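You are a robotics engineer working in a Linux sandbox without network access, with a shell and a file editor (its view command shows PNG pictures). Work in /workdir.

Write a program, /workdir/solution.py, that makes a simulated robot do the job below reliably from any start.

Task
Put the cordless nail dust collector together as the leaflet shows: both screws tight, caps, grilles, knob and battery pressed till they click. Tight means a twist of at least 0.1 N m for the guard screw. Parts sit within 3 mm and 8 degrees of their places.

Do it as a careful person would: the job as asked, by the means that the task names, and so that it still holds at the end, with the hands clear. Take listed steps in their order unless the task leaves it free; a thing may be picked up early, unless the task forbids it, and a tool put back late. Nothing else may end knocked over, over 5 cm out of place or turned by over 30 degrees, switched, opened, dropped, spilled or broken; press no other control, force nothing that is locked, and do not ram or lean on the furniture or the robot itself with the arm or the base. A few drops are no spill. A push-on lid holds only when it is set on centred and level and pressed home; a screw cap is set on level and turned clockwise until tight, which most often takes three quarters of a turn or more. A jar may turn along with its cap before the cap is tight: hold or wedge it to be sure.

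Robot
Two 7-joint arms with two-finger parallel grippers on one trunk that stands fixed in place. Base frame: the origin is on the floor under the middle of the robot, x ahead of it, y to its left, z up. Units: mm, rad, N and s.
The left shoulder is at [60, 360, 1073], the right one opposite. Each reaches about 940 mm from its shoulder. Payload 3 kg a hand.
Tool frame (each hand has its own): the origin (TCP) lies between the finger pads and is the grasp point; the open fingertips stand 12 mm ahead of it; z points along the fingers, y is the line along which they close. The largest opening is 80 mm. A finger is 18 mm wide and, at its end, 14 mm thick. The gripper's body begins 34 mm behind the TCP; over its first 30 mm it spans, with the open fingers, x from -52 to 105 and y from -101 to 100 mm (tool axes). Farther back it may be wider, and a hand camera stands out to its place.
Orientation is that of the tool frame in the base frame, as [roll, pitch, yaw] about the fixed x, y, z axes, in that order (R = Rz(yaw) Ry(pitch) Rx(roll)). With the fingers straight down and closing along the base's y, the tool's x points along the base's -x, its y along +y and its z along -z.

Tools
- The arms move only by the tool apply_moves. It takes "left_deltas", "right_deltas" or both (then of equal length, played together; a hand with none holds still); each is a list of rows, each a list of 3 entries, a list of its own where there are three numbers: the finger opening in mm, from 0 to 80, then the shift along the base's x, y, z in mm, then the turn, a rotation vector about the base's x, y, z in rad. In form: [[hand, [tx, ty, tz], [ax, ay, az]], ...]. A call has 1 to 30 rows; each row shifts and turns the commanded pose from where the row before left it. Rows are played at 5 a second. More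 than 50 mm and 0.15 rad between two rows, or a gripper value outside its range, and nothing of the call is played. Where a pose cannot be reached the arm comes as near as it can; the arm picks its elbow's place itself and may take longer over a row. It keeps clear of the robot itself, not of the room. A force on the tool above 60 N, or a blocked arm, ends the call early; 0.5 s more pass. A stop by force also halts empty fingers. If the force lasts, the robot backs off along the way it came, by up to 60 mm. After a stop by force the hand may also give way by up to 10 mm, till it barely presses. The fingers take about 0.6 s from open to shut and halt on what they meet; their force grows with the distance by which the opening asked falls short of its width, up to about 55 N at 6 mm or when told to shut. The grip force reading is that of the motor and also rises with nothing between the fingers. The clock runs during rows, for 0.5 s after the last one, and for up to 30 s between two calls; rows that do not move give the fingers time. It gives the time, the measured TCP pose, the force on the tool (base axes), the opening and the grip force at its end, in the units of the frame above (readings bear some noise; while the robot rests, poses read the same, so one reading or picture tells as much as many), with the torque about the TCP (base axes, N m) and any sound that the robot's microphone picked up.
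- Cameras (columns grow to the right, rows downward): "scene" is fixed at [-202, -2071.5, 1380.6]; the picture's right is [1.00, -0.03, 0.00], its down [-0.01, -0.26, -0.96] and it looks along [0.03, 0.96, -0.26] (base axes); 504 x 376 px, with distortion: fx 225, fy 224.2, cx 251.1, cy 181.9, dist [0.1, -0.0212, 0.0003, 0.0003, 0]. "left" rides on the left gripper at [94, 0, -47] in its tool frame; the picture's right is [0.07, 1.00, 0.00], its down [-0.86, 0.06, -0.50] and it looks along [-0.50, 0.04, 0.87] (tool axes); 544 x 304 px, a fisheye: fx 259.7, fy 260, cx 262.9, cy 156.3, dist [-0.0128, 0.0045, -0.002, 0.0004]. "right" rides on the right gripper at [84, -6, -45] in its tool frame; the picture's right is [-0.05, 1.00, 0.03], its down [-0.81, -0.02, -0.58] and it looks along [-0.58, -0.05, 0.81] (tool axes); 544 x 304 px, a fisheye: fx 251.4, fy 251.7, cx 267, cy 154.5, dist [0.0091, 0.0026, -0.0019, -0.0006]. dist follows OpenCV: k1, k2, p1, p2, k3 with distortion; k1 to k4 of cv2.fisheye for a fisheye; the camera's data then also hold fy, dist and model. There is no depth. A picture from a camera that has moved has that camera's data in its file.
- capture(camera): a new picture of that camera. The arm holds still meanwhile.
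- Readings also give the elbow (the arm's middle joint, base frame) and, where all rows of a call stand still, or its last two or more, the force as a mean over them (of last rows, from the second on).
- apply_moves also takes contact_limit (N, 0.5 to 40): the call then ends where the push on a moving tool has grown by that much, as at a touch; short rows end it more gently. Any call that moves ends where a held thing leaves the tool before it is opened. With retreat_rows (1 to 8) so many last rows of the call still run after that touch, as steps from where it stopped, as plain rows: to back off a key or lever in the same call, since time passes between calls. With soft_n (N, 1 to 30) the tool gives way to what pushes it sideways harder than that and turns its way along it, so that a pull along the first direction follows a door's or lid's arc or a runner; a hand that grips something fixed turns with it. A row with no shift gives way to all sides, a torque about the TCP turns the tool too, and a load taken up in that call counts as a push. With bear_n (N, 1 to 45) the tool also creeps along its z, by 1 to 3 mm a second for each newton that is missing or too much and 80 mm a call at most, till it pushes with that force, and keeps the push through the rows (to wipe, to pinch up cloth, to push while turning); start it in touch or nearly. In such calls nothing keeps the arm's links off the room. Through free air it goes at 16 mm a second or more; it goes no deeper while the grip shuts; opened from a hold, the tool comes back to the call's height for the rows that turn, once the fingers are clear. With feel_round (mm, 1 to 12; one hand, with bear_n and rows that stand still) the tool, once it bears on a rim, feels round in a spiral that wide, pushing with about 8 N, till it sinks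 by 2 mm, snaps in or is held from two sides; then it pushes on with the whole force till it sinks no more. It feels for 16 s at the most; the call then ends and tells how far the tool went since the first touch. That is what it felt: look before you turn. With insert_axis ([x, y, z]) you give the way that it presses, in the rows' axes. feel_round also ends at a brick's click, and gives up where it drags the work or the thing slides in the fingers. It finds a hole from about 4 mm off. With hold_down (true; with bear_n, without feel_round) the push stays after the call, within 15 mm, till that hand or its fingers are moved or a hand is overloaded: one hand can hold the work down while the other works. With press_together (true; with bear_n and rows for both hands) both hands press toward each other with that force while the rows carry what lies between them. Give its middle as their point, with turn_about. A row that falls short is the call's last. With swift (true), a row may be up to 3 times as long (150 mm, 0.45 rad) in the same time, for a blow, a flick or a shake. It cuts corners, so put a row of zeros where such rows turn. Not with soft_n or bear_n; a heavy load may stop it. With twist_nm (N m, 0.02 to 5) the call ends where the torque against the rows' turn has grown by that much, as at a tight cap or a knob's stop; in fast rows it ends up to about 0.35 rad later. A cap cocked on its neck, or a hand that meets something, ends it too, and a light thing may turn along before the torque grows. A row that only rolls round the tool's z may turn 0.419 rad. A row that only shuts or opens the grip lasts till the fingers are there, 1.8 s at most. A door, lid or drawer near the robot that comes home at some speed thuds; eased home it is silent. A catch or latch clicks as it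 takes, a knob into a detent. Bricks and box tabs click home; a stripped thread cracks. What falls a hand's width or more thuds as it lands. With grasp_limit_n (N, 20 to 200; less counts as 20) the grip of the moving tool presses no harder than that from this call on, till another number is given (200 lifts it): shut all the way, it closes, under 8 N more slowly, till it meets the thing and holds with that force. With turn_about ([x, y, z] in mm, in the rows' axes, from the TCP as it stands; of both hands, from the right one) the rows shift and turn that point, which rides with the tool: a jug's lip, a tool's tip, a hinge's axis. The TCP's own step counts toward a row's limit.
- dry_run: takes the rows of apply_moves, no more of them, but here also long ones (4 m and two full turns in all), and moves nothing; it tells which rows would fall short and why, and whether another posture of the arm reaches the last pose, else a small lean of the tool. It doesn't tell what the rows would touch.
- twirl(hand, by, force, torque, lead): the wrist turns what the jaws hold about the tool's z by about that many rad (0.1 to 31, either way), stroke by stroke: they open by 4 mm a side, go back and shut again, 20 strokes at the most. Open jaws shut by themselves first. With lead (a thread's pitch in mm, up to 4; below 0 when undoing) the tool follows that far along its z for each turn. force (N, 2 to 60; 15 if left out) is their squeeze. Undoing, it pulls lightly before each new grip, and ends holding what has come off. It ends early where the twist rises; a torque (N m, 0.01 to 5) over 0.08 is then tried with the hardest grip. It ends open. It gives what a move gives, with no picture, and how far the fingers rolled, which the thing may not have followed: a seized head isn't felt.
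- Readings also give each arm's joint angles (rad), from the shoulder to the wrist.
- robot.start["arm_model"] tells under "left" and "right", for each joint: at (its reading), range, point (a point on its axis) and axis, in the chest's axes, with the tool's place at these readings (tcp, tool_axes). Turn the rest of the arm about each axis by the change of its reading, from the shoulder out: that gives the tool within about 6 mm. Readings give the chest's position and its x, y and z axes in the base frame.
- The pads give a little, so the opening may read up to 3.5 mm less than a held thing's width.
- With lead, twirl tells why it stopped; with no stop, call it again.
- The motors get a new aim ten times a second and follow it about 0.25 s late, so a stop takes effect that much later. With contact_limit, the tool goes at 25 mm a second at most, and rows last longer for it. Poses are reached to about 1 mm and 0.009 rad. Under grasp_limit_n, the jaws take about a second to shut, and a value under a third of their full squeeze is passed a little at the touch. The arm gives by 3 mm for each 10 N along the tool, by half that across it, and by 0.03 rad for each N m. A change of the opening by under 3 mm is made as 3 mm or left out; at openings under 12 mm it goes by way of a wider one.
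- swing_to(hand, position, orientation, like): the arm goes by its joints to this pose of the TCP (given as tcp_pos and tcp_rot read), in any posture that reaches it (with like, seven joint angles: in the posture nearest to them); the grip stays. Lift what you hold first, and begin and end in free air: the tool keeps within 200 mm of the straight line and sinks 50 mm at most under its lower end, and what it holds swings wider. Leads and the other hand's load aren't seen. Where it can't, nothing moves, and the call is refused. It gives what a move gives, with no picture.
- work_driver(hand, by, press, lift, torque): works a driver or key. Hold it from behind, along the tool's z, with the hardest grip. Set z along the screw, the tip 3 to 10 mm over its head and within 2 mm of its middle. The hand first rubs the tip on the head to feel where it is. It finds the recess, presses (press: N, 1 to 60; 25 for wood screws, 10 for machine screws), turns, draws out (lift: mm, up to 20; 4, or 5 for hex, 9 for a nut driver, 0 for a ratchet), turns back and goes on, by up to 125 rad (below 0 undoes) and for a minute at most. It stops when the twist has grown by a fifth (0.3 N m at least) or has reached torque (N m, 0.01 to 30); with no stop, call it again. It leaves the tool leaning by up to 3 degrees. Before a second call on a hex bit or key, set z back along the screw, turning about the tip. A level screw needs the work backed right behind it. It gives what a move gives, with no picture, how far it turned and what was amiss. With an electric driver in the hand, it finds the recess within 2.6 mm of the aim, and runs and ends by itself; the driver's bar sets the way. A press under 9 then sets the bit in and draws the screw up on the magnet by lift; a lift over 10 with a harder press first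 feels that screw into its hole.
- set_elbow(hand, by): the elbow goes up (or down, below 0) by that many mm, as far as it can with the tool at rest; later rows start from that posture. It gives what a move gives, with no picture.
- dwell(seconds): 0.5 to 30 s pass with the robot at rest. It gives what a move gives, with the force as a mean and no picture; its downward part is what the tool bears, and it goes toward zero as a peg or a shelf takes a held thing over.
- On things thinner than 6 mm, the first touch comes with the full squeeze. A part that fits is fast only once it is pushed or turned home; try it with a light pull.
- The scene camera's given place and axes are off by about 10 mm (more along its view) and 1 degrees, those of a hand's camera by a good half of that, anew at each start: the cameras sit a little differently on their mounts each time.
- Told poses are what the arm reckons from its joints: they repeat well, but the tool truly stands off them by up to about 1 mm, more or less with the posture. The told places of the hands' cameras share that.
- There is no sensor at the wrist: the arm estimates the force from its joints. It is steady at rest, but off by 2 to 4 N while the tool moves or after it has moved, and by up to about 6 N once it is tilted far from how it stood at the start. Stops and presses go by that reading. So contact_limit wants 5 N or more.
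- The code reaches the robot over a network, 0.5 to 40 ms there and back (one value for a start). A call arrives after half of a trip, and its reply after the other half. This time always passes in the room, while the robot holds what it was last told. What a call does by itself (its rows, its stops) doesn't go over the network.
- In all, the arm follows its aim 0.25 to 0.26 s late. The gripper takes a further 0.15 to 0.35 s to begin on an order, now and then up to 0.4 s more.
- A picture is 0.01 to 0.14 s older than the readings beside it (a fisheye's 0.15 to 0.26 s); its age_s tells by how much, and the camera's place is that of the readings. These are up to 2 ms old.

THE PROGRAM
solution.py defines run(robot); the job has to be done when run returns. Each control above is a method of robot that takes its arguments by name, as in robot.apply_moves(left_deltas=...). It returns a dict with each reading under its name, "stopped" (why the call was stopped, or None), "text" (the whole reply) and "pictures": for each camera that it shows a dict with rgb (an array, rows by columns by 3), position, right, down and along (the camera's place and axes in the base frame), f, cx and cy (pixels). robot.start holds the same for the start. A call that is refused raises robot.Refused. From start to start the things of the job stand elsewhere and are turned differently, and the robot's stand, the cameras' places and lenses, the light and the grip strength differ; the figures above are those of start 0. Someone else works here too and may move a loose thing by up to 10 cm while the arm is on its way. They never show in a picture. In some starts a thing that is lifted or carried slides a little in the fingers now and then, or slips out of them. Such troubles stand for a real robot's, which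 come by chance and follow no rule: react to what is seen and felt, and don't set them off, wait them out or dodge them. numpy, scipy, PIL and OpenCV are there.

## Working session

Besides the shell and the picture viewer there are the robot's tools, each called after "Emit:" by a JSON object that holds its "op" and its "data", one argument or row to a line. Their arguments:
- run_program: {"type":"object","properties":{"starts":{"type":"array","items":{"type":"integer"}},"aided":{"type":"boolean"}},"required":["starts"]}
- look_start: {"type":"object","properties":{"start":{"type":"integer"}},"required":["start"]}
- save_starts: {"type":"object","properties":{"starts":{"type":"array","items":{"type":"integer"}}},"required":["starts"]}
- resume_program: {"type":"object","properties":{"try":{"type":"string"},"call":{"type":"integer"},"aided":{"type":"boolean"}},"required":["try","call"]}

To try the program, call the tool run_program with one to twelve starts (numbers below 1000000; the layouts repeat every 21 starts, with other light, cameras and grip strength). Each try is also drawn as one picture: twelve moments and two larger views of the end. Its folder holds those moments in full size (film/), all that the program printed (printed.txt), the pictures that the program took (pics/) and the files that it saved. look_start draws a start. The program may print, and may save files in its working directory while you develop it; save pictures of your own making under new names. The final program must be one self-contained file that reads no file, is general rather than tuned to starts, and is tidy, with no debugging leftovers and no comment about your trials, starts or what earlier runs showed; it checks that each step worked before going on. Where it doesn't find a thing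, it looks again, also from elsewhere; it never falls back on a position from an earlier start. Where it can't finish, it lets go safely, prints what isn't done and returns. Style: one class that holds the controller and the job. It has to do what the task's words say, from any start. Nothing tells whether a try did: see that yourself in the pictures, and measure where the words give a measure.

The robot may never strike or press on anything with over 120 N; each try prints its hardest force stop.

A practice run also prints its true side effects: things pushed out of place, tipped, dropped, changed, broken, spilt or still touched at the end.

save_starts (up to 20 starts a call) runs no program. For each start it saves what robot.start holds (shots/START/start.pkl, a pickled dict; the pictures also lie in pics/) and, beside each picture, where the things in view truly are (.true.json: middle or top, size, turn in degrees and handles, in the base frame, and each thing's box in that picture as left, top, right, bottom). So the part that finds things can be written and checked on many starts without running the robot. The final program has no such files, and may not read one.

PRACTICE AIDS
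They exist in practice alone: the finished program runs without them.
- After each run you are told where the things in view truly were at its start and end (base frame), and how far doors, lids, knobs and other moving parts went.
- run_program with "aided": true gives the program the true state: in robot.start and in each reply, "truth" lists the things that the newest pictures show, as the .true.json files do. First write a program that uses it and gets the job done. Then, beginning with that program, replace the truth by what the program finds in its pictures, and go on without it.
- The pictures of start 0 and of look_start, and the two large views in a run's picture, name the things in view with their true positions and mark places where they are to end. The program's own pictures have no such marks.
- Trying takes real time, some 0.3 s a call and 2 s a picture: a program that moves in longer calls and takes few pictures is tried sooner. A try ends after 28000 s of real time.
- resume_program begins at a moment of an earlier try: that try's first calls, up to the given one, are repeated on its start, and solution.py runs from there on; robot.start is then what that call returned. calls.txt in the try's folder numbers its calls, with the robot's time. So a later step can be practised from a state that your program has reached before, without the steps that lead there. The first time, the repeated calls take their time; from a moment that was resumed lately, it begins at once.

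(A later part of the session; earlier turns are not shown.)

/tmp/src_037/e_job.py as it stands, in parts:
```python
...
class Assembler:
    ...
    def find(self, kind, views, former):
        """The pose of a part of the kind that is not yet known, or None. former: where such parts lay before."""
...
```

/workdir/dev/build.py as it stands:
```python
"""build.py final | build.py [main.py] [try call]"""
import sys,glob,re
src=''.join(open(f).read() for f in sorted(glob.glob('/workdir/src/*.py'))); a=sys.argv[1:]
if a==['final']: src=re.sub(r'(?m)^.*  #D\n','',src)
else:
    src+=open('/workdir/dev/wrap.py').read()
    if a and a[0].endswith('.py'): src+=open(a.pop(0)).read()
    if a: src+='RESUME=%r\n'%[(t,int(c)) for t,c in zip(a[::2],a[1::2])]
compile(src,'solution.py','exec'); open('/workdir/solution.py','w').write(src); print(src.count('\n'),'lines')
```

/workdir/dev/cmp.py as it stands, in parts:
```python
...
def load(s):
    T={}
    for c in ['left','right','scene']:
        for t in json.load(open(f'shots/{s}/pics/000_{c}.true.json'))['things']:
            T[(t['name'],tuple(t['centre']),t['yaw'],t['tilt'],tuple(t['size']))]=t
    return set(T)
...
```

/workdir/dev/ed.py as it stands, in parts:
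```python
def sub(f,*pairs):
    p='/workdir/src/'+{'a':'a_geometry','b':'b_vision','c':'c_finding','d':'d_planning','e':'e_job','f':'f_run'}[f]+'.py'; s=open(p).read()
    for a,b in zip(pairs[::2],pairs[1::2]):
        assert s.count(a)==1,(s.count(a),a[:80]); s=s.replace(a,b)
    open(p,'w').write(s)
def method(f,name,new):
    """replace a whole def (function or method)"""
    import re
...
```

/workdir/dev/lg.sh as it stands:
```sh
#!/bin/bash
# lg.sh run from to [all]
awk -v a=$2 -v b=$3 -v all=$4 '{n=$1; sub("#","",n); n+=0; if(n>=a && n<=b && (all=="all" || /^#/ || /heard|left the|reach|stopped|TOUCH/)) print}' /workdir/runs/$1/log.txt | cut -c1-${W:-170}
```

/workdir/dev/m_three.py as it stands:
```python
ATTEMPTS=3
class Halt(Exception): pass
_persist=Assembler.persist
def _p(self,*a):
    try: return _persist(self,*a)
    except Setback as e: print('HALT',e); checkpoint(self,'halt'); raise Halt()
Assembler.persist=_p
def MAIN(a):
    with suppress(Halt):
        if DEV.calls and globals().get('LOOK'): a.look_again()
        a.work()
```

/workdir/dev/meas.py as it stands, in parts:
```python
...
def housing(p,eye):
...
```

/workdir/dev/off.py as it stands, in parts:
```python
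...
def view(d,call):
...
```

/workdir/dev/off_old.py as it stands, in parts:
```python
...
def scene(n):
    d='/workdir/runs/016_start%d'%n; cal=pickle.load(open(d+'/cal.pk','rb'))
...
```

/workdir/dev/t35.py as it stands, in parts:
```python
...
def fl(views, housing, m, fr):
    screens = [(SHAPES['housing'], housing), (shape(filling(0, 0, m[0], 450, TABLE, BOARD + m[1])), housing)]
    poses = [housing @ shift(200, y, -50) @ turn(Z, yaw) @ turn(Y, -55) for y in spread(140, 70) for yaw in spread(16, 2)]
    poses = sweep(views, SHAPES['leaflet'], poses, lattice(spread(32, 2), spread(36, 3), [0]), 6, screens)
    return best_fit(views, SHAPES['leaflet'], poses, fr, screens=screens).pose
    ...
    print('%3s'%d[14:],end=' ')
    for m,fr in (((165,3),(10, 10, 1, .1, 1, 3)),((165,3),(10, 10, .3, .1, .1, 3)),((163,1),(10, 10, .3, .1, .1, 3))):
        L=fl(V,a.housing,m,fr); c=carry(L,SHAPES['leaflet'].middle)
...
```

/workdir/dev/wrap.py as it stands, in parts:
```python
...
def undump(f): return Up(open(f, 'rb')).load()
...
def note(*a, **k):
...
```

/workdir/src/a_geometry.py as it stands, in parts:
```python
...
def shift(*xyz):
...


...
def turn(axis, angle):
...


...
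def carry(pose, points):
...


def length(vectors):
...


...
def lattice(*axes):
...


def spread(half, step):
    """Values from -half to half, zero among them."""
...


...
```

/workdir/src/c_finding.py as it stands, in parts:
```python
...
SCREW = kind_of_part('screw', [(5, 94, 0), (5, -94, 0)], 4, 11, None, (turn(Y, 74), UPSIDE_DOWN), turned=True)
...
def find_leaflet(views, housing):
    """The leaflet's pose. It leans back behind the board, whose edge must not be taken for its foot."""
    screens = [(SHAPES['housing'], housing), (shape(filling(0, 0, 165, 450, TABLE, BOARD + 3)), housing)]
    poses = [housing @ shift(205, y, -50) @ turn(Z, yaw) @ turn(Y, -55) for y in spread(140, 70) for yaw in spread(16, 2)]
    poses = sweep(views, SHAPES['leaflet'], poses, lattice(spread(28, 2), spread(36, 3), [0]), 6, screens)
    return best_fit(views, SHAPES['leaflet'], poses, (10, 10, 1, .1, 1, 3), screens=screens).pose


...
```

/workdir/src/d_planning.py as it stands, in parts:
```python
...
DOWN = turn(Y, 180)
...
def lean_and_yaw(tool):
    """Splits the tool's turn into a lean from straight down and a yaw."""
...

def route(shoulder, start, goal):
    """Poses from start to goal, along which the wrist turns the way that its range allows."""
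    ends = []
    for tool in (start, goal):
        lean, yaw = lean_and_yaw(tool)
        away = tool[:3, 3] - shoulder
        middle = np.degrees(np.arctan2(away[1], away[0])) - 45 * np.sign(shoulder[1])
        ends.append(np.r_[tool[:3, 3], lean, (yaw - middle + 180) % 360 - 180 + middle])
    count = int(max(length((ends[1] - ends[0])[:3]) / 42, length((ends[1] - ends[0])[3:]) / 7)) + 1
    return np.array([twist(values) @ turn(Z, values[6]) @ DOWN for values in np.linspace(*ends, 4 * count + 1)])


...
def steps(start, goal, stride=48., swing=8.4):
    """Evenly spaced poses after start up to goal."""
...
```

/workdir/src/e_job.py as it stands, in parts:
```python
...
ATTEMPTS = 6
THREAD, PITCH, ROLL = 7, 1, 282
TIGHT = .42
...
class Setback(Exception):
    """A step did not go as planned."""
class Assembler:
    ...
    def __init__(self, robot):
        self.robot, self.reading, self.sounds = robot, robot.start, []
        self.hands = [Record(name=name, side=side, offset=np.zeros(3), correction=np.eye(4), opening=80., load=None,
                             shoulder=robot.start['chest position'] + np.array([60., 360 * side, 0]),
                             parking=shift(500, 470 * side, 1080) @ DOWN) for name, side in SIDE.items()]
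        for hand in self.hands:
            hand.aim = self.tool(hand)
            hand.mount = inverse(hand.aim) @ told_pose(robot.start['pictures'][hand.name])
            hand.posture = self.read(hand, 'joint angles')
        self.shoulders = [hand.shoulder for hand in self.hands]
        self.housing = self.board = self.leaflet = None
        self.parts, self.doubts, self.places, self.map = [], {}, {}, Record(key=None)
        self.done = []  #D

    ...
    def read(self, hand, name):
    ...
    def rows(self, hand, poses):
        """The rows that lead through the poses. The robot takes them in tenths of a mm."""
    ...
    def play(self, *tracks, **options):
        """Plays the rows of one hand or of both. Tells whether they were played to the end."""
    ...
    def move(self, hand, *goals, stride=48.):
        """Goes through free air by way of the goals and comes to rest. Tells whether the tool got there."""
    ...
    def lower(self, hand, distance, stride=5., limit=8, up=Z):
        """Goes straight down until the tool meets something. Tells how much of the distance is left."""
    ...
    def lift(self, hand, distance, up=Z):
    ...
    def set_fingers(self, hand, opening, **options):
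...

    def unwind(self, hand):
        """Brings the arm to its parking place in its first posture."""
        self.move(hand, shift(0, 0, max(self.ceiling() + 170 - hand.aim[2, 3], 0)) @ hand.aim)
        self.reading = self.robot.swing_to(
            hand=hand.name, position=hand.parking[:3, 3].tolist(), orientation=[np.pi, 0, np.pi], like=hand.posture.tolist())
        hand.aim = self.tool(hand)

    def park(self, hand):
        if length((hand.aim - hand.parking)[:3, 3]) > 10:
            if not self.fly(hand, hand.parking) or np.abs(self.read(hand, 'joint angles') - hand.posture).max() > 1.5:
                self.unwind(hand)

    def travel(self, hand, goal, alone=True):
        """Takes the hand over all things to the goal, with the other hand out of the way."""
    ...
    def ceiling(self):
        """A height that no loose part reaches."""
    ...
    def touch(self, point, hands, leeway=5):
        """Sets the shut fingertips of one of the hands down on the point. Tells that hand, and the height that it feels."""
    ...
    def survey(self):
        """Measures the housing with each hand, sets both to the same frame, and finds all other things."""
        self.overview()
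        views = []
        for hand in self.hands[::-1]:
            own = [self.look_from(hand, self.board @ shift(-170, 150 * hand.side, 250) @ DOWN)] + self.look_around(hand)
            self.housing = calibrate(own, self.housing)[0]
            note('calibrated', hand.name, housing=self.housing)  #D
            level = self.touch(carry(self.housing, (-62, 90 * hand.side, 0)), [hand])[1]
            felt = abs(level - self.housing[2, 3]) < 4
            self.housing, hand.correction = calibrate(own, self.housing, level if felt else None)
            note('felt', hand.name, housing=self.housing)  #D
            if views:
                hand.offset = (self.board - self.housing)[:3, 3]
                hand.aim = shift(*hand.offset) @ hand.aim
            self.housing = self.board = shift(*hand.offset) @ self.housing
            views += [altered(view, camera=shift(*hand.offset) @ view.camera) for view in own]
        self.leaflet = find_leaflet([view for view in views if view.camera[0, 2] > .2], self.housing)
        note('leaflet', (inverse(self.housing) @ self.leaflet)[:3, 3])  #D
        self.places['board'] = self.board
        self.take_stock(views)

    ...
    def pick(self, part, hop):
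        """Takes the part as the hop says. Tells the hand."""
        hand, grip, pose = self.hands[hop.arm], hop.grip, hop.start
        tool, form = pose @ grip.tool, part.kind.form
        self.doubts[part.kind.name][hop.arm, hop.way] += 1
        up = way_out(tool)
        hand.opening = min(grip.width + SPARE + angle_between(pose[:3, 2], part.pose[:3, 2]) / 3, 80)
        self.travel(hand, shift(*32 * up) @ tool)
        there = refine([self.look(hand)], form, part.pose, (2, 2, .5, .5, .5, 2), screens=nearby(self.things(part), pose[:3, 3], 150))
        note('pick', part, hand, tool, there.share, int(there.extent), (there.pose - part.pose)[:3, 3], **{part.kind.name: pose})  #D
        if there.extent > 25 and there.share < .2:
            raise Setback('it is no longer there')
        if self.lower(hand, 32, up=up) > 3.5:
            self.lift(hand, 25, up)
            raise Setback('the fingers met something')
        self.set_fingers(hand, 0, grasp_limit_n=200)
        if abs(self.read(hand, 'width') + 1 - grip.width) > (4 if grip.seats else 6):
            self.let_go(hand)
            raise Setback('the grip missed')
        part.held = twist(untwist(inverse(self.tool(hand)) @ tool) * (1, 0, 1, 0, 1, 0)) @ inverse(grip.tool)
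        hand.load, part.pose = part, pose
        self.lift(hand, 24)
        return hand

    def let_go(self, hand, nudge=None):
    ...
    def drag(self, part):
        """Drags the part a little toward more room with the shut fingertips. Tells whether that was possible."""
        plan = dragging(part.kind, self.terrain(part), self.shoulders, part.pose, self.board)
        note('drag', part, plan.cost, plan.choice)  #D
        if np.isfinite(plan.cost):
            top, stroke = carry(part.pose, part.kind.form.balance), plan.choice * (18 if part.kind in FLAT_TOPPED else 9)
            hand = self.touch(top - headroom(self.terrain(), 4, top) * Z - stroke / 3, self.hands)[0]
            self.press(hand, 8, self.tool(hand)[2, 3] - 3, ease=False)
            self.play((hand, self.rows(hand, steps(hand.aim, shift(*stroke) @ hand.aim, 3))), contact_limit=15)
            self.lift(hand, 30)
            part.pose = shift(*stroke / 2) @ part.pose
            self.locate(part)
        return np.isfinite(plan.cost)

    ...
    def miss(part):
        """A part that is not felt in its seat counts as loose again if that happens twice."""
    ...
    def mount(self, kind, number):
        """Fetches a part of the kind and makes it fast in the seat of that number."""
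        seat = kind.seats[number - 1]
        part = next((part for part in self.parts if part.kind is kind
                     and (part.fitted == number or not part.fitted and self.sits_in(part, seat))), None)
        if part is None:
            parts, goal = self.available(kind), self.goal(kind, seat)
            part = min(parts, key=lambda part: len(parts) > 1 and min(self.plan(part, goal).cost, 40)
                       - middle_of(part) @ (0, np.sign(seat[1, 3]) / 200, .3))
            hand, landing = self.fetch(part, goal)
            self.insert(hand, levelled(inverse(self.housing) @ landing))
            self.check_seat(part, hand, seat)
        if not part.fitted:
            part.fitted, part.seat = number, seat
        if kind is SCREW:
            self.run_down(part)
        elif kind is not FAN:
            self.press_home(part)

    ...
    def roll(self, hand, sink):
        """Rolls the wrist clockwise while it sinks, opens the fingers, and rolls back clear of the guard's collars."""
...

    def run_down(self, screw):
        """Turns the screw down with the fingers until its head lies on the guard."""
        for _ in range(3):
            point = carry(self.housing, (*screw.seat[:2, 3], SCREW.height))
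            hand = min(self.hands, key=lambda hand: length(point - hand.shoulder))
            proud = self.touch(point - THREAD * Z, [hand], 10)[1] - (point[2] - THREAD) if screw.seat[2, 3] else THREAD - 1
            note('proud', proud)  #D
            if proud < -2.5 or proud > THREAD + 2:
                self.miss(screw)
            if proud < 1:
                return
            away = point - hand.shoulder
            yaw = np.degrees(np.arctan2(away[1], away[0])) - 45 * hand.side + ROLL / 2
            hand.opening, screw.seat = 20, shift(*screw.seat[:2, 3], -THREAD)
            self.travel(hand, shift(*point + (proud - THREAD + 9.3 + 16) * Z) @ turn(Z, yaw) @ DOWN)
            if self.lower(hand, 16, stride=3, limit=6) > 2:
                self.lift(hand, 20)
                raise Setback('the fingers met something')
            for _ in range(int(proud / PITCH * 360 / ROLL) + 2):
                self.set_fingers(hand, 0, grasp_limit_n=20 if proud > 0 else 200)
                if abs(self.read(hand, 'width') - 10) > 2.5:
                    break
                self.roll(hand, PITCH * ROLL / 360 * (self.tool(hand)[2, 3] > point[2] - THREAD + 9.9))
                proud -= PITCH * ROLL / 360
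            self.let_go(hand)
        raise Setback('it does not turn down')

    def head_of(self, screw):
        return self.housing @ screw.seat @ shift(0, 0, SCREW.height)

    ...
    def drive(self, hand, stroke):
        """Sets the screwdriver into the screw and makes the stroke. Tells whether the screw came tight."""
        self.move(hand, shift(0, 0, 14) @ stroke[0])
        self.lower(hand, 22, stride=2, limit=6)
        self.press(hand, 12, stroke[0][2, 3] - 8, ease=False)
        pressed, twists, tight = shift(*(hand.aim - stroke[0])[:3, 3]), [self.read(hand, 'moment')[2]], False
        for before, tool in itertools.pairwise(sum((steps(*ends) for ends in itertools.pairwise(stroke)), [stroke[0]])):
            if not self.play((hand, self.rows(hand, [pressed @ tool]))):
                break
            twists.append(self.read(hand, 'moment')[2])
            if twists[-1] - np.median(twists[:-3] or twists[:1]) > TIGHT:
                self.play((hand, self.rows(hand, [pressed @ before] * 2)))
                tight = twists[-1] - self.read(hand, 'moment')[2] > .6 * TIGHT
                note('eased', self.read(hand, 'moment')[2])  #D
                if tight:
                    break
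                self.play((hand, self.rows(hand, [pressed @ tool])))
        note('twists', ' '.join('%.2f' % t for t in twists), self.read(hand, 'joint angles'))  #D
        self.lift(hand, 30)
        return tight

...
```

```bash
cd /workdir && cat > /tmp/e.py <<'E'
exec(open('/workdir/dev/ed.py').read())
sub('c', "shift(205, y, -50)", "shift(200, y, -50)", "lattice(spread(28, 2), spread(36, 3), [0]), 6, screens)", "lattice(spread(32, 2), spread(36, 3), [0]), 6, screens)",
    "(10, 10, 1, .1, 1, 3)", "(10, 10, .3, .1, .1, 3)")
sub('e', "find_leaflet([view for view in views if view.camera[0, 2] > .2], self.housing)", "find_leaflet(views, self.housing)")
E
python3 /tmp/e.py; W=200 dev/lg.sh 045_start15 505 530 all;  W=150 dev/lg.sh 045_start19 300 720 | grep -E "proud|twists|tip|eased|=====|SETB"
```

```text
  505 r n1 t940/1665 [673.   54.4 949. ] F [ 0.  3. 10.] M0.00 w32.4/39 
  506 r n1 t941/1668 [673.3  55.  949. ] F [0. 3. 9.] M0.03 w32.4/39 
  507 r n1 t941/1670 [673.   54.9 949. ] F [ 0.  1. 10.] M0.08 w32.4/39 
  508 r n1 t942/1672 [672.5  55.4 948.7] F [ 0.  1. 10.] M0.15 w32.4/38 
  509 r n1 t943/1674 [672.4  54.7 948. ] F [0. 2. 9.] M-0.03 w32.4/39 
  510 r n1 t944/1676 [672.2  55.4 948. ] F [-1.  1.  9.] M-0.12 w32.4/39 
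  511 r n1 t944/1678 [672.1  55.3 948. ] F [ 0.  2. 10.] M0.35 w32.4/39 
  512 r n1 t945/1681 [671.7  55.9 948. ] F [2. 3. 9.] M0.35 w32.4/39 
  513 r n1 t946/1684 [672.5  56.  947.8] F [1. 2. 8.] M0.32 w32.4/39 
  514 r n1 t946/1686 [672.   55.8 947.8] F [ 1.  1. 10.] M0.54 w32.4/39 
  515 r n1 t947/1688 [671.9  56.  948.1] F [0. 1. 9.] M0.75 w32.4/39 
  516 r n2 t948/1691 [672.1  55.8 948. ] F [1. 0. 9.] M0.20 w32.4/39 
#516 eased 0.20
#516 twists 0.38 0.23 0.19 0.31 0.35 0.39 0.46 0.37 0.22 0.06 0.00 0.03 0.08 0.15 -0.03 -0.12 0.35 0.35 0.32 0.54 0.75 [ 0.9  0.7 -0.1  1.5  2.2 -0.2 -2. ]
  517 r n3 t949/1693 [671.9  55.8 972.9] F [ 1. -0. -1.] M0.15 w32.4/39 
  518 r n28 t951/1696 [600.5  36.9 937.4] F [ 0. -0. -2.] M0.06 w32.4/39 right hand out of reach, approached as far as the arm can: row 6 (row 6: joint 5, 6 at its end (1 is at the shoulder); short by
  519 r n2 t952/1697 [600.8  35.7 942.4] F [ 0. -1. -3.] M0.00 w32.4/39 
#519 SETBACK it found no way there; nothing moved
  520 r n24 t953/1699 [599.7  35.7 942.1] F [ 0. -1. -3.] M0.00 w32.4/39 right hand out of reach, approached as far as the arm can: row 2 (row 2: joint 5, 6 at its end (1 is at the shoulder); short by
  521 r n2 t954/1700 [599.7  35.6 941.8] F [ 0. -1. -3.] M0.01 w32.4/39 
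  522 r n30 t958/1708 [599.7  35.4 878.1] F [ 2.  0. -1.] M0.18 w32.2/39 conta=8 TOUCH15
  523 r n2 t959/1711 [599.7  35.4 878.1] F [ 2.  0. -1.] M0.16 w40.2/0 
  524 r n2 t960/1712 [594.6  40.7 901.2] F [ 0.  0. -1.] M-0.13 w40.2/0 
  525 r n15 t962/1714 [597.8 -50.7 904.3] F [ 1.  0. -1.] M0.19 w80.0/0 right hand out of reach, approached as far as the arm can: row 4 (row 4: joint 5, 6 at its end (1 is at the shoulder); short by 
  526 r n2 t963/1714 [597.  -51.4 912.7] F [ 1.  1. -0.] M0.15 w80.0/0 right hand out of reach, approached as far as the arm can: row 1 (row 1: joint 5, 6 at its end (1 is at the shoulder); short by 2
  527 r swing_to n0 t968/1718 [ 499.9 -470.5 1080.2] F [ 1. -1. -2.] M0.01 w80.0/0 
  528 r n9 t970/1719 [ 615.8 -403.3  918.9] F [ 1. -1. -1.] M-0.10 w80.0/0 
  530 r n10 t972/1721 [ 593.9 -154.6  899.4] F [-1. -1.  0.] M-0.16 w80.0/0 
#346 proud -0.10
#346 ===== fit screw 2
#365 proud 6
#404 proud 0.81
#404 ===== tighten the screws
#423 tip 0.62 [-2.2  0.5  3. ] [ 0.6  0.5 -0. ] driver@[647.  26. 906.] err[-1.7  0.3  7.9] t1/88
#442 eased 0.10
#442 twists 0.09 0.09 0.06 0.01 0.07 -0.01 -0.03 -0.01 0.08 -0.10 0.04 0.12 0.33 0.48 [ 0.8  0.5 -0.3  1.9  1.5  0.7 -2. ]
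#451 tip 0.74 [-1.2  0.9 -2.4] [-1.2 -0.2  0.9] driver@[ 630. -159.  900.] err[-2.5  3.6  5.5] t1/86
#475 twists 0.13 0.18 0.17 0.14 0.14 0.08 0.14 0.15 0.09 0.13 0.14 0.14 0.07 0.11 0.14 0.15 -0.02 0.04 0.08 -0.01 0.10 [ 0.8  0.2 -0.4  2.2  2.3  0.3 
#484 tip 0.73 [ 0.7 -2.1  0. ] [ 0.3  0.  -0.9] driver@[ 633. -163.  903.] err[-1.4  1.2  5.6] t0/87
#508 twists 0.16 0.18 0.09 0.03 -0.01 0.03 -0.07 0.10 0.06 0.12 0.09 0.03 0.09 0.12 0.15 0.16 0.16 0.12 0.12 0.09 0.08 [ 0.6  0.2 -0.2  2.2  2.2  0.2 
#515 tip 0.73 [-0.1 -1.2  0.6] [-0.5  0.4  1.9] driver@[ 633. -163.  903.] err[-0.3  1.5  6.2] t1/86
#539 twists 0.11 0.06 -0.01 0.14 0.10 0.12 0.12 0.19 0.04 0.09 0.15 0.24 0.20 0.25 0.23 0.16 0.07 0.06 0.11 0.04 0.10 [ 0.7  0.3 -0.3  2.1  2.7  0.1 -
#548 tip 0.73 [ 0.5 -1.5 -0.1] [-0.8 -0.4 -0. ] driver@[ 632. -161.  903.] err[-1.6  2.6  5.6] t1/86
#571 twists -0.04 0.03 -0.15 -0.04 0.08 0.16 0.10 -0.02 0.11 0.04 0.08 0.11 0.08 0.05 0.06 0.11 0.27 0.04 0.13 0.12 0.09 [ 0.2  0.2  0.2  2.2  2.4  0.
#578 tip 0.80 [-0.2 -0.6  0.2] [0.1 0.2 0. ] driver@[ 632. -162.  903.] err[0.2 2.3 5.7] t0/86
#601 twists 0.07 0.08 0.06 0.10 0.03 0.09 -0.01 0.02 -0.07 0.17 0.10 0.02 0.05 0.08 -0.06 -0.02 0.04 0.11 0.12 -0.11 0.05 [ 1.4  0.6 -1.   2.   2.9 -0
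#610 tip 0.70 [ 1.8 -2.5 -2.9] [-0.9 -0.7 -0. ] driver@[ 633. -162.  900.] err[-0.8  1.8  3.2] t1/86
#633 twists 0.08 -0.09 0.07 0.15 0.20 0.18 0.16 0.15 0.10 0.24 0.14 0.10 0.07 0.01 0.05 0.07 0.13 0.16 0.03 -0.01 0.07 [ 0.9  0.3 -0.5  2.2  2.3  0.3 
#634 SETBACK a screw does not come tight
#678 tip 0.75 [-2.6  2.1  0.1] [ 1.   1.1 -0. ] driver@[ 631. -161.  903.] err[-0.8  0.9  4.3] t1/88
#701 twists -0.06 -0.05 -0.02 -0.05 0.02 0.12 0.02 0.14 0.12 0.06 0.11 0.06 0.08 0.04 0.06 0.13 0.01 0.05 0.06 0.09 0.11 [ 0.1  0.3  0.3  2.1  2.2  0.
#708 tip 0.75 [ 0.5 -1.3  1.5] [-1.  -0.4  0.9] driver@[ 632. -161.  904.] err[-1.1  1.7  6.2] t1/86
```

```bash
cd /workdir && cat > dev/t37.py <<'E'
import re,sys,glob
for d in sorted(sum((glob.glob('/workdir/runs/'+p) for p in sys.argv[1:]),[])):
    L=open(d+'/log.txt').read().split('\n'); print(d[-12:], ' '.join(l.split()[-1] for l in L if ' proud ' in l and not l.endswith(' 6')))
    zs=[]
    for l in L:
        m=re.match(r' +\d+ [lr] n1 \S+ \[ *(\S+) +(\S+) +([\d.]+) *\] F \[ *(\S+) +(\S+) +([-\d.]+) *\]',l)
        if m: zs.append(float(m[3]))
        if ' twists ' in l:
            t=l.split('[')[0].split()[2:]; z=zs[-len(t):]
            print('   ',l.split()[0],''.join('%x'%min(15,max(0,round((z[0]-v)*2)+1)) for v in z).ljust(22),'max %.2f'%(max(map(float,t))),l[l.find('['):])
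E
python3 dev/t37.py '04[235]*'
```

```text
/042_start16 0.03 -0.06
    #453 11111111111333333      max 0.49 [-0.6  0.4  1.   2.2  1.6  0.3 -2.3]
    #470 1111333                max 0.39 [-0.2  0.8  0.8  1.6  0.6  0.9 -1.9]
s/042_start2 0.11 0.01
    #402 111111133333           max 0.18 [-1.   0.9  1.2  2.1  0.1  0.5 -1.4]
    #429 1111111111223333       max 0.19 [-0.4  0.7  0.9  2.   0.2 -0.1 -0.9]
/042_start21 0.12 0.22
    #387 11111001333            max 0.82 [-0.8  1.1  1.2  1.8 -0.5  0.4 -0.9]
    #400 11                     max 0.68 [-0.8  1.3  1.3  1.3 -0.4  1.5 -1.8]
s/042_start7 -0.02 -0.04
    #376 133333                 max 0.43 [-0.3  0.7  0.5  1.6  0.6  1.4 -2.2]
    #407 111112212222224444444  max 0.41 [ 0.3  0.5  0.3  1.8  2.5  0.1 -2.7]
s/043_start1 -0.05 0.03
    #356 111111                 max 0.19 [-0.1  0.5  0.3  1.7  0.7  1.3 -2.2]
    #385 111111111111111333     max 0.40 [ 0.2  0.5  0.5  1.9  1.4  0.1 -1.8]
/043_start10 -0.59 -0.18
    #344 111111                 max 0.74 [-0.5  1.2  1.3  1.5 -0.3  1.  -1.4]
    #375 111111111111134333     max 0.70 [-0.9  0.8  1.1  2.3 -0.2 -0.  -0.8]
/043_start11 -0.17 -4.07
/043_start12 -0.10 -0.10
    #373 13333333               max 0.50 [-0.2  0.7  0.7  1.6  0.5  1.  -1.9]
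    #399 11111133333333         max 0.57 [-0.6  0.4  0.8  2.1  1.1  0.6 -2. ]
/043_start14 -0.10 -0.18
    #342 1111111111111112333    max 0.47 [ 0.6  0.5  0.   1.7  1.9 -0.  -1.9]
    #361 11211                  max 0.63 [ 0.1  0.7 -0.   1.5  0.8  1.5 -2.3]
/043_start15 0.12
/043_start20 -0.16 0.40
    #396 1111111113333333       max 0.85 [ 0.5  0.2 -0.2  2.2  1.5  0.6 -2.1]
    #430 111112221111123333333  max 0.70 [ 0.7  0.4  0.   1.9  1.9  0.1 -2. ]
s/043_start3 0.01
/043_start42 
s/043_start5 
s/043_start8 0.07 0.12
    #404 12333                  max 1.03 [-0.6  0.8  0.8  1.6  0.3  1.2 -2. ]
    #436 111111111112333333333  max 0.94 [ 0.1  0.6  0.7  1.9  1.  -0.4 -1.2]
    #451 177                    max 1.33 [ 0.3  0.8  0.1  1.3  0.8  1.4 -2.1]
s/043_start9 -0.19 0.11
    #381 121112211111123444433  max 0.40 [-0.2  0.4  0.5  1.9  2.   0.  -2.3]
    #405 11111111333            max 0.30 [-0.2  0.6  0.6  1.8  0.9  0.5 -1.8]
/045_start11 -0.08 2.12 2.22 1.22
/045_start14 -0.10 1.32 1.32 1.22
/045_start15 -0.08 0.59
    #392 111111111111111222222  max 0.42 [-0.2  0.5  0.7  2.2  0.5 -0.4 -0.8]
    #422 121112344444444444444  max 0.53 [-0.6  0.8  1.2  2.1  1.  -0.4 -1.6]
    #452 122211112222221123344  max 0.39 [ 0.7  0.5 -0.3  1.8  2.8 -0.1 -2.6]
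    #483 11223444444443444444   max 1.07 [ 0.4  0.4 -0.   2.   1.8  0.3 -2.1]
    #516 111111111111123333333  max 0.75 [ 0.9  0.7 -0.1  1.5  2.2 -0.2 -2. ]
/045_start17 -0.13 -0.33
    #371 1111                   max 0.54 [-2.5 -0.8  2.2  1.6  1.2  1.8 -2.5]
    #397 11111000001222         max 0.66 [-2.  -0.7  2.2  1.9  1.7  1.1 -2. ]
/045_start19 -0.10 0.81
    #442 11111111123333         max 0.48 [ 0.8  0.5 -0.3  1.9  1.5  0.7 -2. ]
    #475 111111111111110011111  max 0.18 [ 0.8  0.2 -0.4  2.2  2.3  0.3 -2.4]
    #508 111444333333333333333  max 0.18 [ 0.6  0.2 -0.2  2.2  2.2  0.2 -2.3]
    #539 111111111111111222111  max 0.25 [ 0.7  0.3 -0.3  2.1  2.7  0.1 -2.7]
    #571 111333333333333333333  max 0.27 [ 0.2  0.2  0.2  2.2  2.4  0.2 -2.6]
    #601 111111111111111143343  max 0.17 [ 1.4  0.6 -1.   2.   2.9 -0.  -2.2]
    #633 111111111111103333333  max 0.24 [ 0.9  0.3 -0.5  2.2  2.3  0.3 -2.4]
    #701 111444333333333333333  max 0.14 [ 0.1  0.3  0.3  2.1  2.2  0.1 -2.4]
    #726 11111111111111         max 0.62 [-0.1  0.3  0.4  2.2  1.3  0.7 -2.2]
s/045_start3 0.12 0.52
    #390 111111111221111222222  max 0.51 [ 0.4  0.2 -0.2  2.2  2.3  0.4 -2.4]
    #420 111111121111222222222  max 0.41 [ 0.3  0.2 -0.1  2.2  2.4  0.3 -2.6]
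    #447 11111333334443333      max 0.66 [ 0.1  0.2  0.   2.3  1.9  0.5 -2.3]
    #465 1233333                max 0.85 [ 0.1  0.6  0.1  1.6  0.9  1.3 -2.2]
/045_start42 
s/045_start5 -0.21 2.13 2.23 2.23
```

```bash
cd /workdir && python3 - <<'E'
import cv2,glob,numpy as np
ims=[cv2.imread(glob.glob('shots/%d/pics/*scene.png'%n)[0]) for n in (0,3,6,9,13,18)]
ims=[cv2.resize(i,(504,376)) for i in ims]
cv2.imwrite('v/a.png',np.vstack([np.hstack(ims[:3]),np.hstack(ims[3:])]))
E
```

```text
(no output)
```

View /workdir/v/a.png

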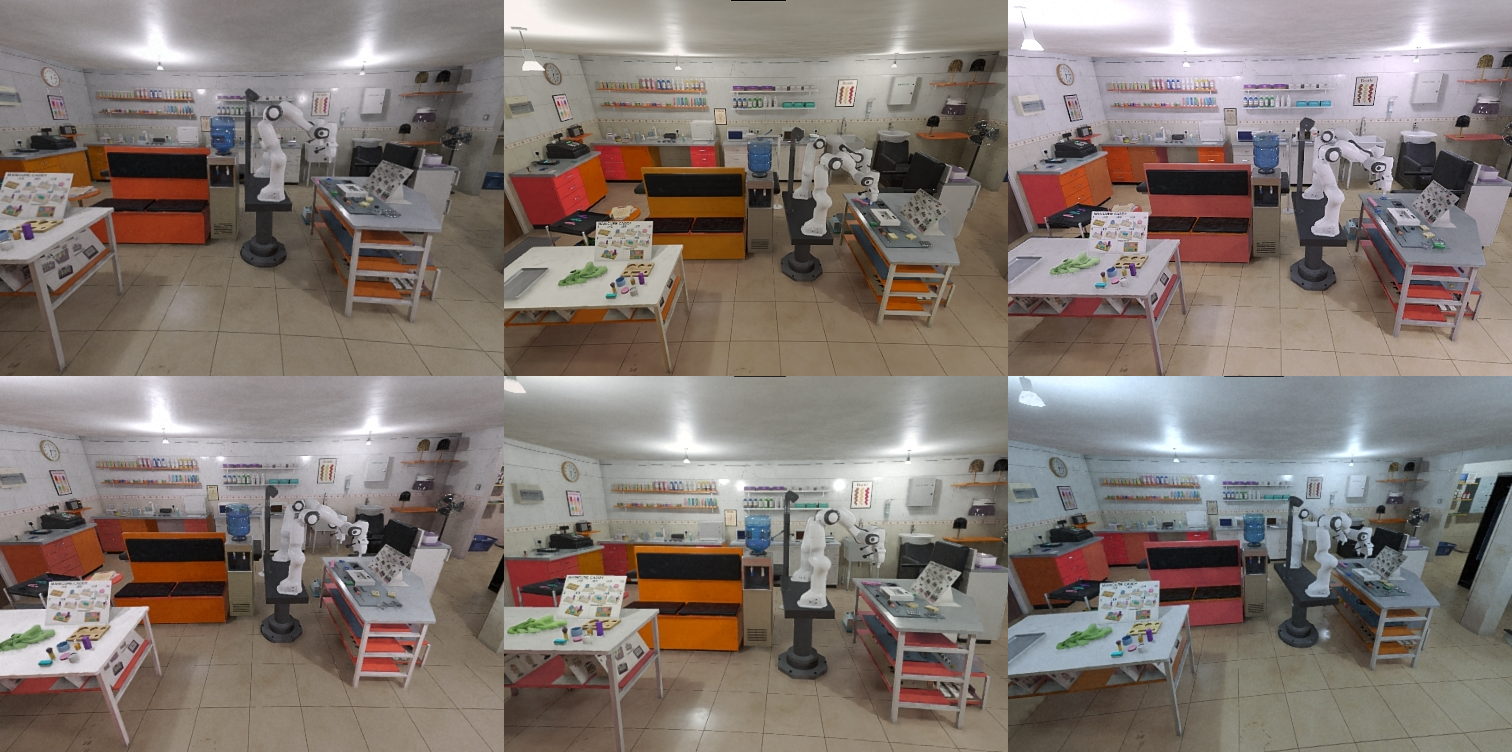

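```bash
cd /workdir && cat > dev/t36.py <<'E'
exec(open('/workdir/dev/off.py').read())
print([round(pickle.load(open('shots/%d/start.pkl'%n,'rb'))['chest position'][2]) for n in range(20)])
for d in ('045_start19','045_start17','045_start3','045_start15'):
    out=[]
    for f in sorted(glob.glob('runs/'+d+'/v*.pk'))[:60]:
        v,s=undump(f); q=s['reading'][v['hand']+'_joint angles']
        out.append('%s%d:%.1f/%.1f'%(v['hand'][0],v['call'],q[0],q[1]))
    print(d,s['shoulders'][0][2].round(),s['housing'][:3,3].round(),' '.join(out[:13]),'|',' '.join(o for o in out[13:] if float(o.split('/')[1])<0))
    print([h.posture.round(1) for h in s['hands']])
E
python3 dev/t36.py
```

```text
[1073, 1073, 1073, 1073, 1073, 1073, 1073, 1073, 1073, 1073, 1073, 1073, 1073, 1073, 1073, 1073, 1073, 1073, 1073, 1073]
045_start19 1073.0 [638. -66. 771.] r3:0.3/0.0 r5:0.3/-0.1 r7:0.0/0.3 r9:0.3/0.5 r11:0.2/0.7 r13:-0.0/0.7 r15:-0.4/0.5 l21:0.3/0.1 l23:0.1/0.5 l25:0.3/0.7 l27:0.4/1.1 l29:0.2/1.0 l31:-0.2/0.7 | 
[array([ 0.2,  0. ,  0.1,  2.3, -0. ,  0.9,  0.3]), array([ 0.3, -0.2,  0.1,  2.3,  0. ,  1. ,  0.4])]
045_start17 1073.0 [ 672. -139.  773.] r3:0.2/0.0 r5:0.1/-0.1 r7:-0.1/0.4 r9:0.1/0.5 r11:0.1/0.7 r13:-0.2/0.8 r15:-0.5/0.6 l21:0.4/0.3 l23:0.2/0.6 l25:0.5/0.9 l27:0.5/1.1 l29:0.3/1.1 l31:-0.0/0.8 | 
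[array([ 0.4, -0.1,  0.1,  2.3,  0. ,  0.9,  0.5]), array([ 0.1,  0. ,  0.1,  2. , -0. ,  1.1,  0.2])]
045_start3 1073.0 [ 644. -144.  779.] r3:0.2/0.0 r5:0.1/-0.1 r7:-0.1/0.4 r9:0.1/0.4 r11:0.1/0.7 r13:-0.2/0.7 r15:-0.6/0.7 l21:0.3/0.2 l23:0.1/0.4 l25:0.4/0.8 l27:0.5/1.1 l29:0.3/1.1 l31:-0.1/0.7 | r98:-2.3/-0.7 r100:-2.3/-0.7 r102:-2.3/-0.6 r107:-2.1/-0.8 r109:-2.1/-0.8 r117:-2.1/-0.8
[array([ 0.2,  0.1,  0.1,  2. , -0. ,  1.1,  0.3]), array([ 0.2, -0.1,  0.1,  2.4,  0. ,  0.8,  0.2])]
045_start15 1073.0 [679. -37. 764.] r3:0.2/0.0 r5:0.2/0.1 r7:-0.0/0.6 r9:0.2/0.7 r11:0.3/1.0 r13:0.0/1.0 r15:-0.3/0.9 l21:0.3/0.2 l23:0.0/0.4 l25:0.3/0.7 l27:0.4/1.1 l29:0.1/1.0 l31:-0.3/0.7 | 
[array([ 0.2, -0.3,  0.1,  2.5,  0.1,  0.9,  0.3]), array([ 0.2, -0. ,  0.1,  2.1,  0. ,  1.1,  0.3])]
```

```bash
cd /workdir && cat > /tmp/e.py <<'E'
exec(open('/workdir/dev/ed.py').read())
sub('e', "shift(500, 470 * side, 1080)", "shift(600, 520 * side, 1010)",
 "THREAD, PITCH, ROLL = 7, 1, 282", "THREAD, PITCH = 7, 1",
 "        self.doubts[part.kind.name][hop.arm, hop.way] += 1\n", "        self.doubts[part.kind.name][hop.arm, hop.way] += 5\n",
 "        hand.load, part.pose = part, pose\n        self.lift(hand, 24)\n", "        hand.load, part.pose = part, pose\n        self.doubts[part.kind.name][hop.arm, hop.way] -= 4\n        self.lift(hand, 24)\n",
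 """        pressed, twists, tight = shift(*(hand.aim - stroke[0])[:3, 3]), [self.read(hand, 'moment')[2]], False
        for before, tool in itertools.pairwise(sum((steps(*ends) for ends in itertools.pairwise(stroke)), [stroke[0]])):
""", """        pressed, twists, tight = shift(*(hand.aim - stroke[0])[:3, 3]), [self.read(hand, 'moment')[2]], False
        tools = sum((steps(*ends) for ends in itertools.pairwise(stroke)), [stroke[0]])
        for before, tool in itertools.pairwise(tools):
""", """        self.lift(hand, 30)
        return tight""", """        self.lift(hand, 30)
        self.move(hand, *shift(0, 0, 24) @ tools[len(twists) - 1::-1])
        return tight""",
 '"""Sets the screwdriver into the screw and makes the stroke. Tells whether the screw came tight."""',
 '"""Sets the screwdriver into the screw, makes the stroke and turns back. Tells whether the screw came tight."""')
method('e', 'unwind', '''    def unwind(self, hand):
        """Brings the arm to its parking place in its first posture."""
        raised = shift(0, 0, max(self.ceiling() + 215 - hand.aim[2, 3], 0)) @ hand.aim
        for tool in (raised, shift(*raised[:3, 3]) @ DOWN, hand.parking):
            self.move(hand, *route(hand.shoulder, hand.aim, tool)[::4])
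            with suppress(self.robot.Refused):
                self.reading = self.robot.swing_to(hand=hand.name, position=hand.parking[:3, 3].tolist(),
                                                   orientation=[np.pi, 0, np.pi], like=hand.posture.tolist())
                hand.aim = self.tool(hand)
                return
        raise Setback('the arm is stuck')
''')
method('e', 'roll', '''    def roll(self, hand, angle, sink):
        """Rolls the wrist clockwise while it sinks, opens the fingers, and rolls back above the guard's collars."""
        start, end, shares = hand.aim, shift(0, 0, -sink) @ hand.aim, np.linspace(0, 1, int(angle / 23.6) + 2)
        self.play((hand, self.rows(hand, [shift(0, 0, -sink * share) @ start @ turn(Z, angle * share) for share in shares[1:]])))
        self.set_fingers(hand, 17)
        self.play((hand, self.rows(hand, [shift(0, 0, 7) @ end @ turn(Z, angle * share) for share in (1, *shares[::-1], 0)])))
        self.lower(hand, 7)
''')
method('e', 'run_down', '''    def run_down(self, screw):
        """Turns the screw down with the fingers until its head lies on the guard.

        The fingers open only where they stand alongside the guard's collars.
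        """
        for tolerance in (.45, .45, 1, 1):
            point = carry(self.housing, (*screw.seat[:2, 3], SCREW.height - THREAD))
            hand = min(self.hands, key=lambda hand: length(point - hand.shoulder))
            proud = self.touch(point, [hand], 10)[1] - point[2] if screw.seat[2, 3] else THREAD - 1
            note('proud', proud)  #D
            if proud < -2.5 or proud > THREAD + 2:
                self.miss(screw)
            if proud < tolerance:
                return
            yaws = [yaw for yaw in easy_yaw(hand.shoulder, point) + spread(141, 3) if abs(turn(Z, yaw)[:, 1] @ self.housing[:, 1]) < .67]
            hand.opening, screw.seat = 19, shift(*screw.seat[:2, 3], -THREAD)
            self.travel(hand, shift(*point + (proud + 9.3 + 16) * Z) @ turn(Z, yaws[-1]) @ DOWN)
            if self.lower(hand, 16, stride=3, limit=6) > 2:
                self.lift(hand, 20)
                raise Setback('the fingers met something')
            gain = PITCH * np.ptp(yaws) / 360
            for left in np.arange(proud, -1 if proud > 2 else -.3, -gain):
                self.set_fingers(hand, 0, grasp_limit_n=20 if left > .5 else 200)
                if abs(self.read(hand, 'width') - 10) > 2.5:
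                    break
                self.roll(hand, np.ptp(yaws), gain * (self.tool(hand)[2, 3] > point[2] + 9.9))
            self.let_go(hand)
        raise Setback('it does not turn down')
''')
sub('d', '''def route(shoulder, start, goal):''', '''def easy_yaw(shoulder, point):
    """The yaw at which the wrist is in the middle of its range, with the tool at the point."""
    away = point - shoulder
    return np.degrees(np.arctan2(away[1], away[0])) - 45 * np.sign(shoulder[1])


def route(shoulder, start, goal):''', '''        lean, yaw = lean_and_yaw(tool)
        away = tool[:3, 3] - shoulder
        middle = np.degrees(np.arctan2(away[1], away[0])) - 45 * np.sign(shoulder[1])
''', '''        (lean, yaw), middle = lean_and_yaw(tool), easy_yaw(shoulder, tool[:3, 3])
''')
E
python3 /tmp/e.py; python3 dev/build.py dev/m_three.py
grep -c drag runs/045*/log.txt
```

```text
2025 lines
runs/045_start11/log.txt:0
runs/045_start14/log.txt:0
runs/045_start15/log.txt:0
runs/045_start17/log.txt:0
runs/045_start19/log.txt:0
runs/045_start3/log.txt:0
runs/045_start42/log.txt:0
runs/045_start5/log.txt:0
```

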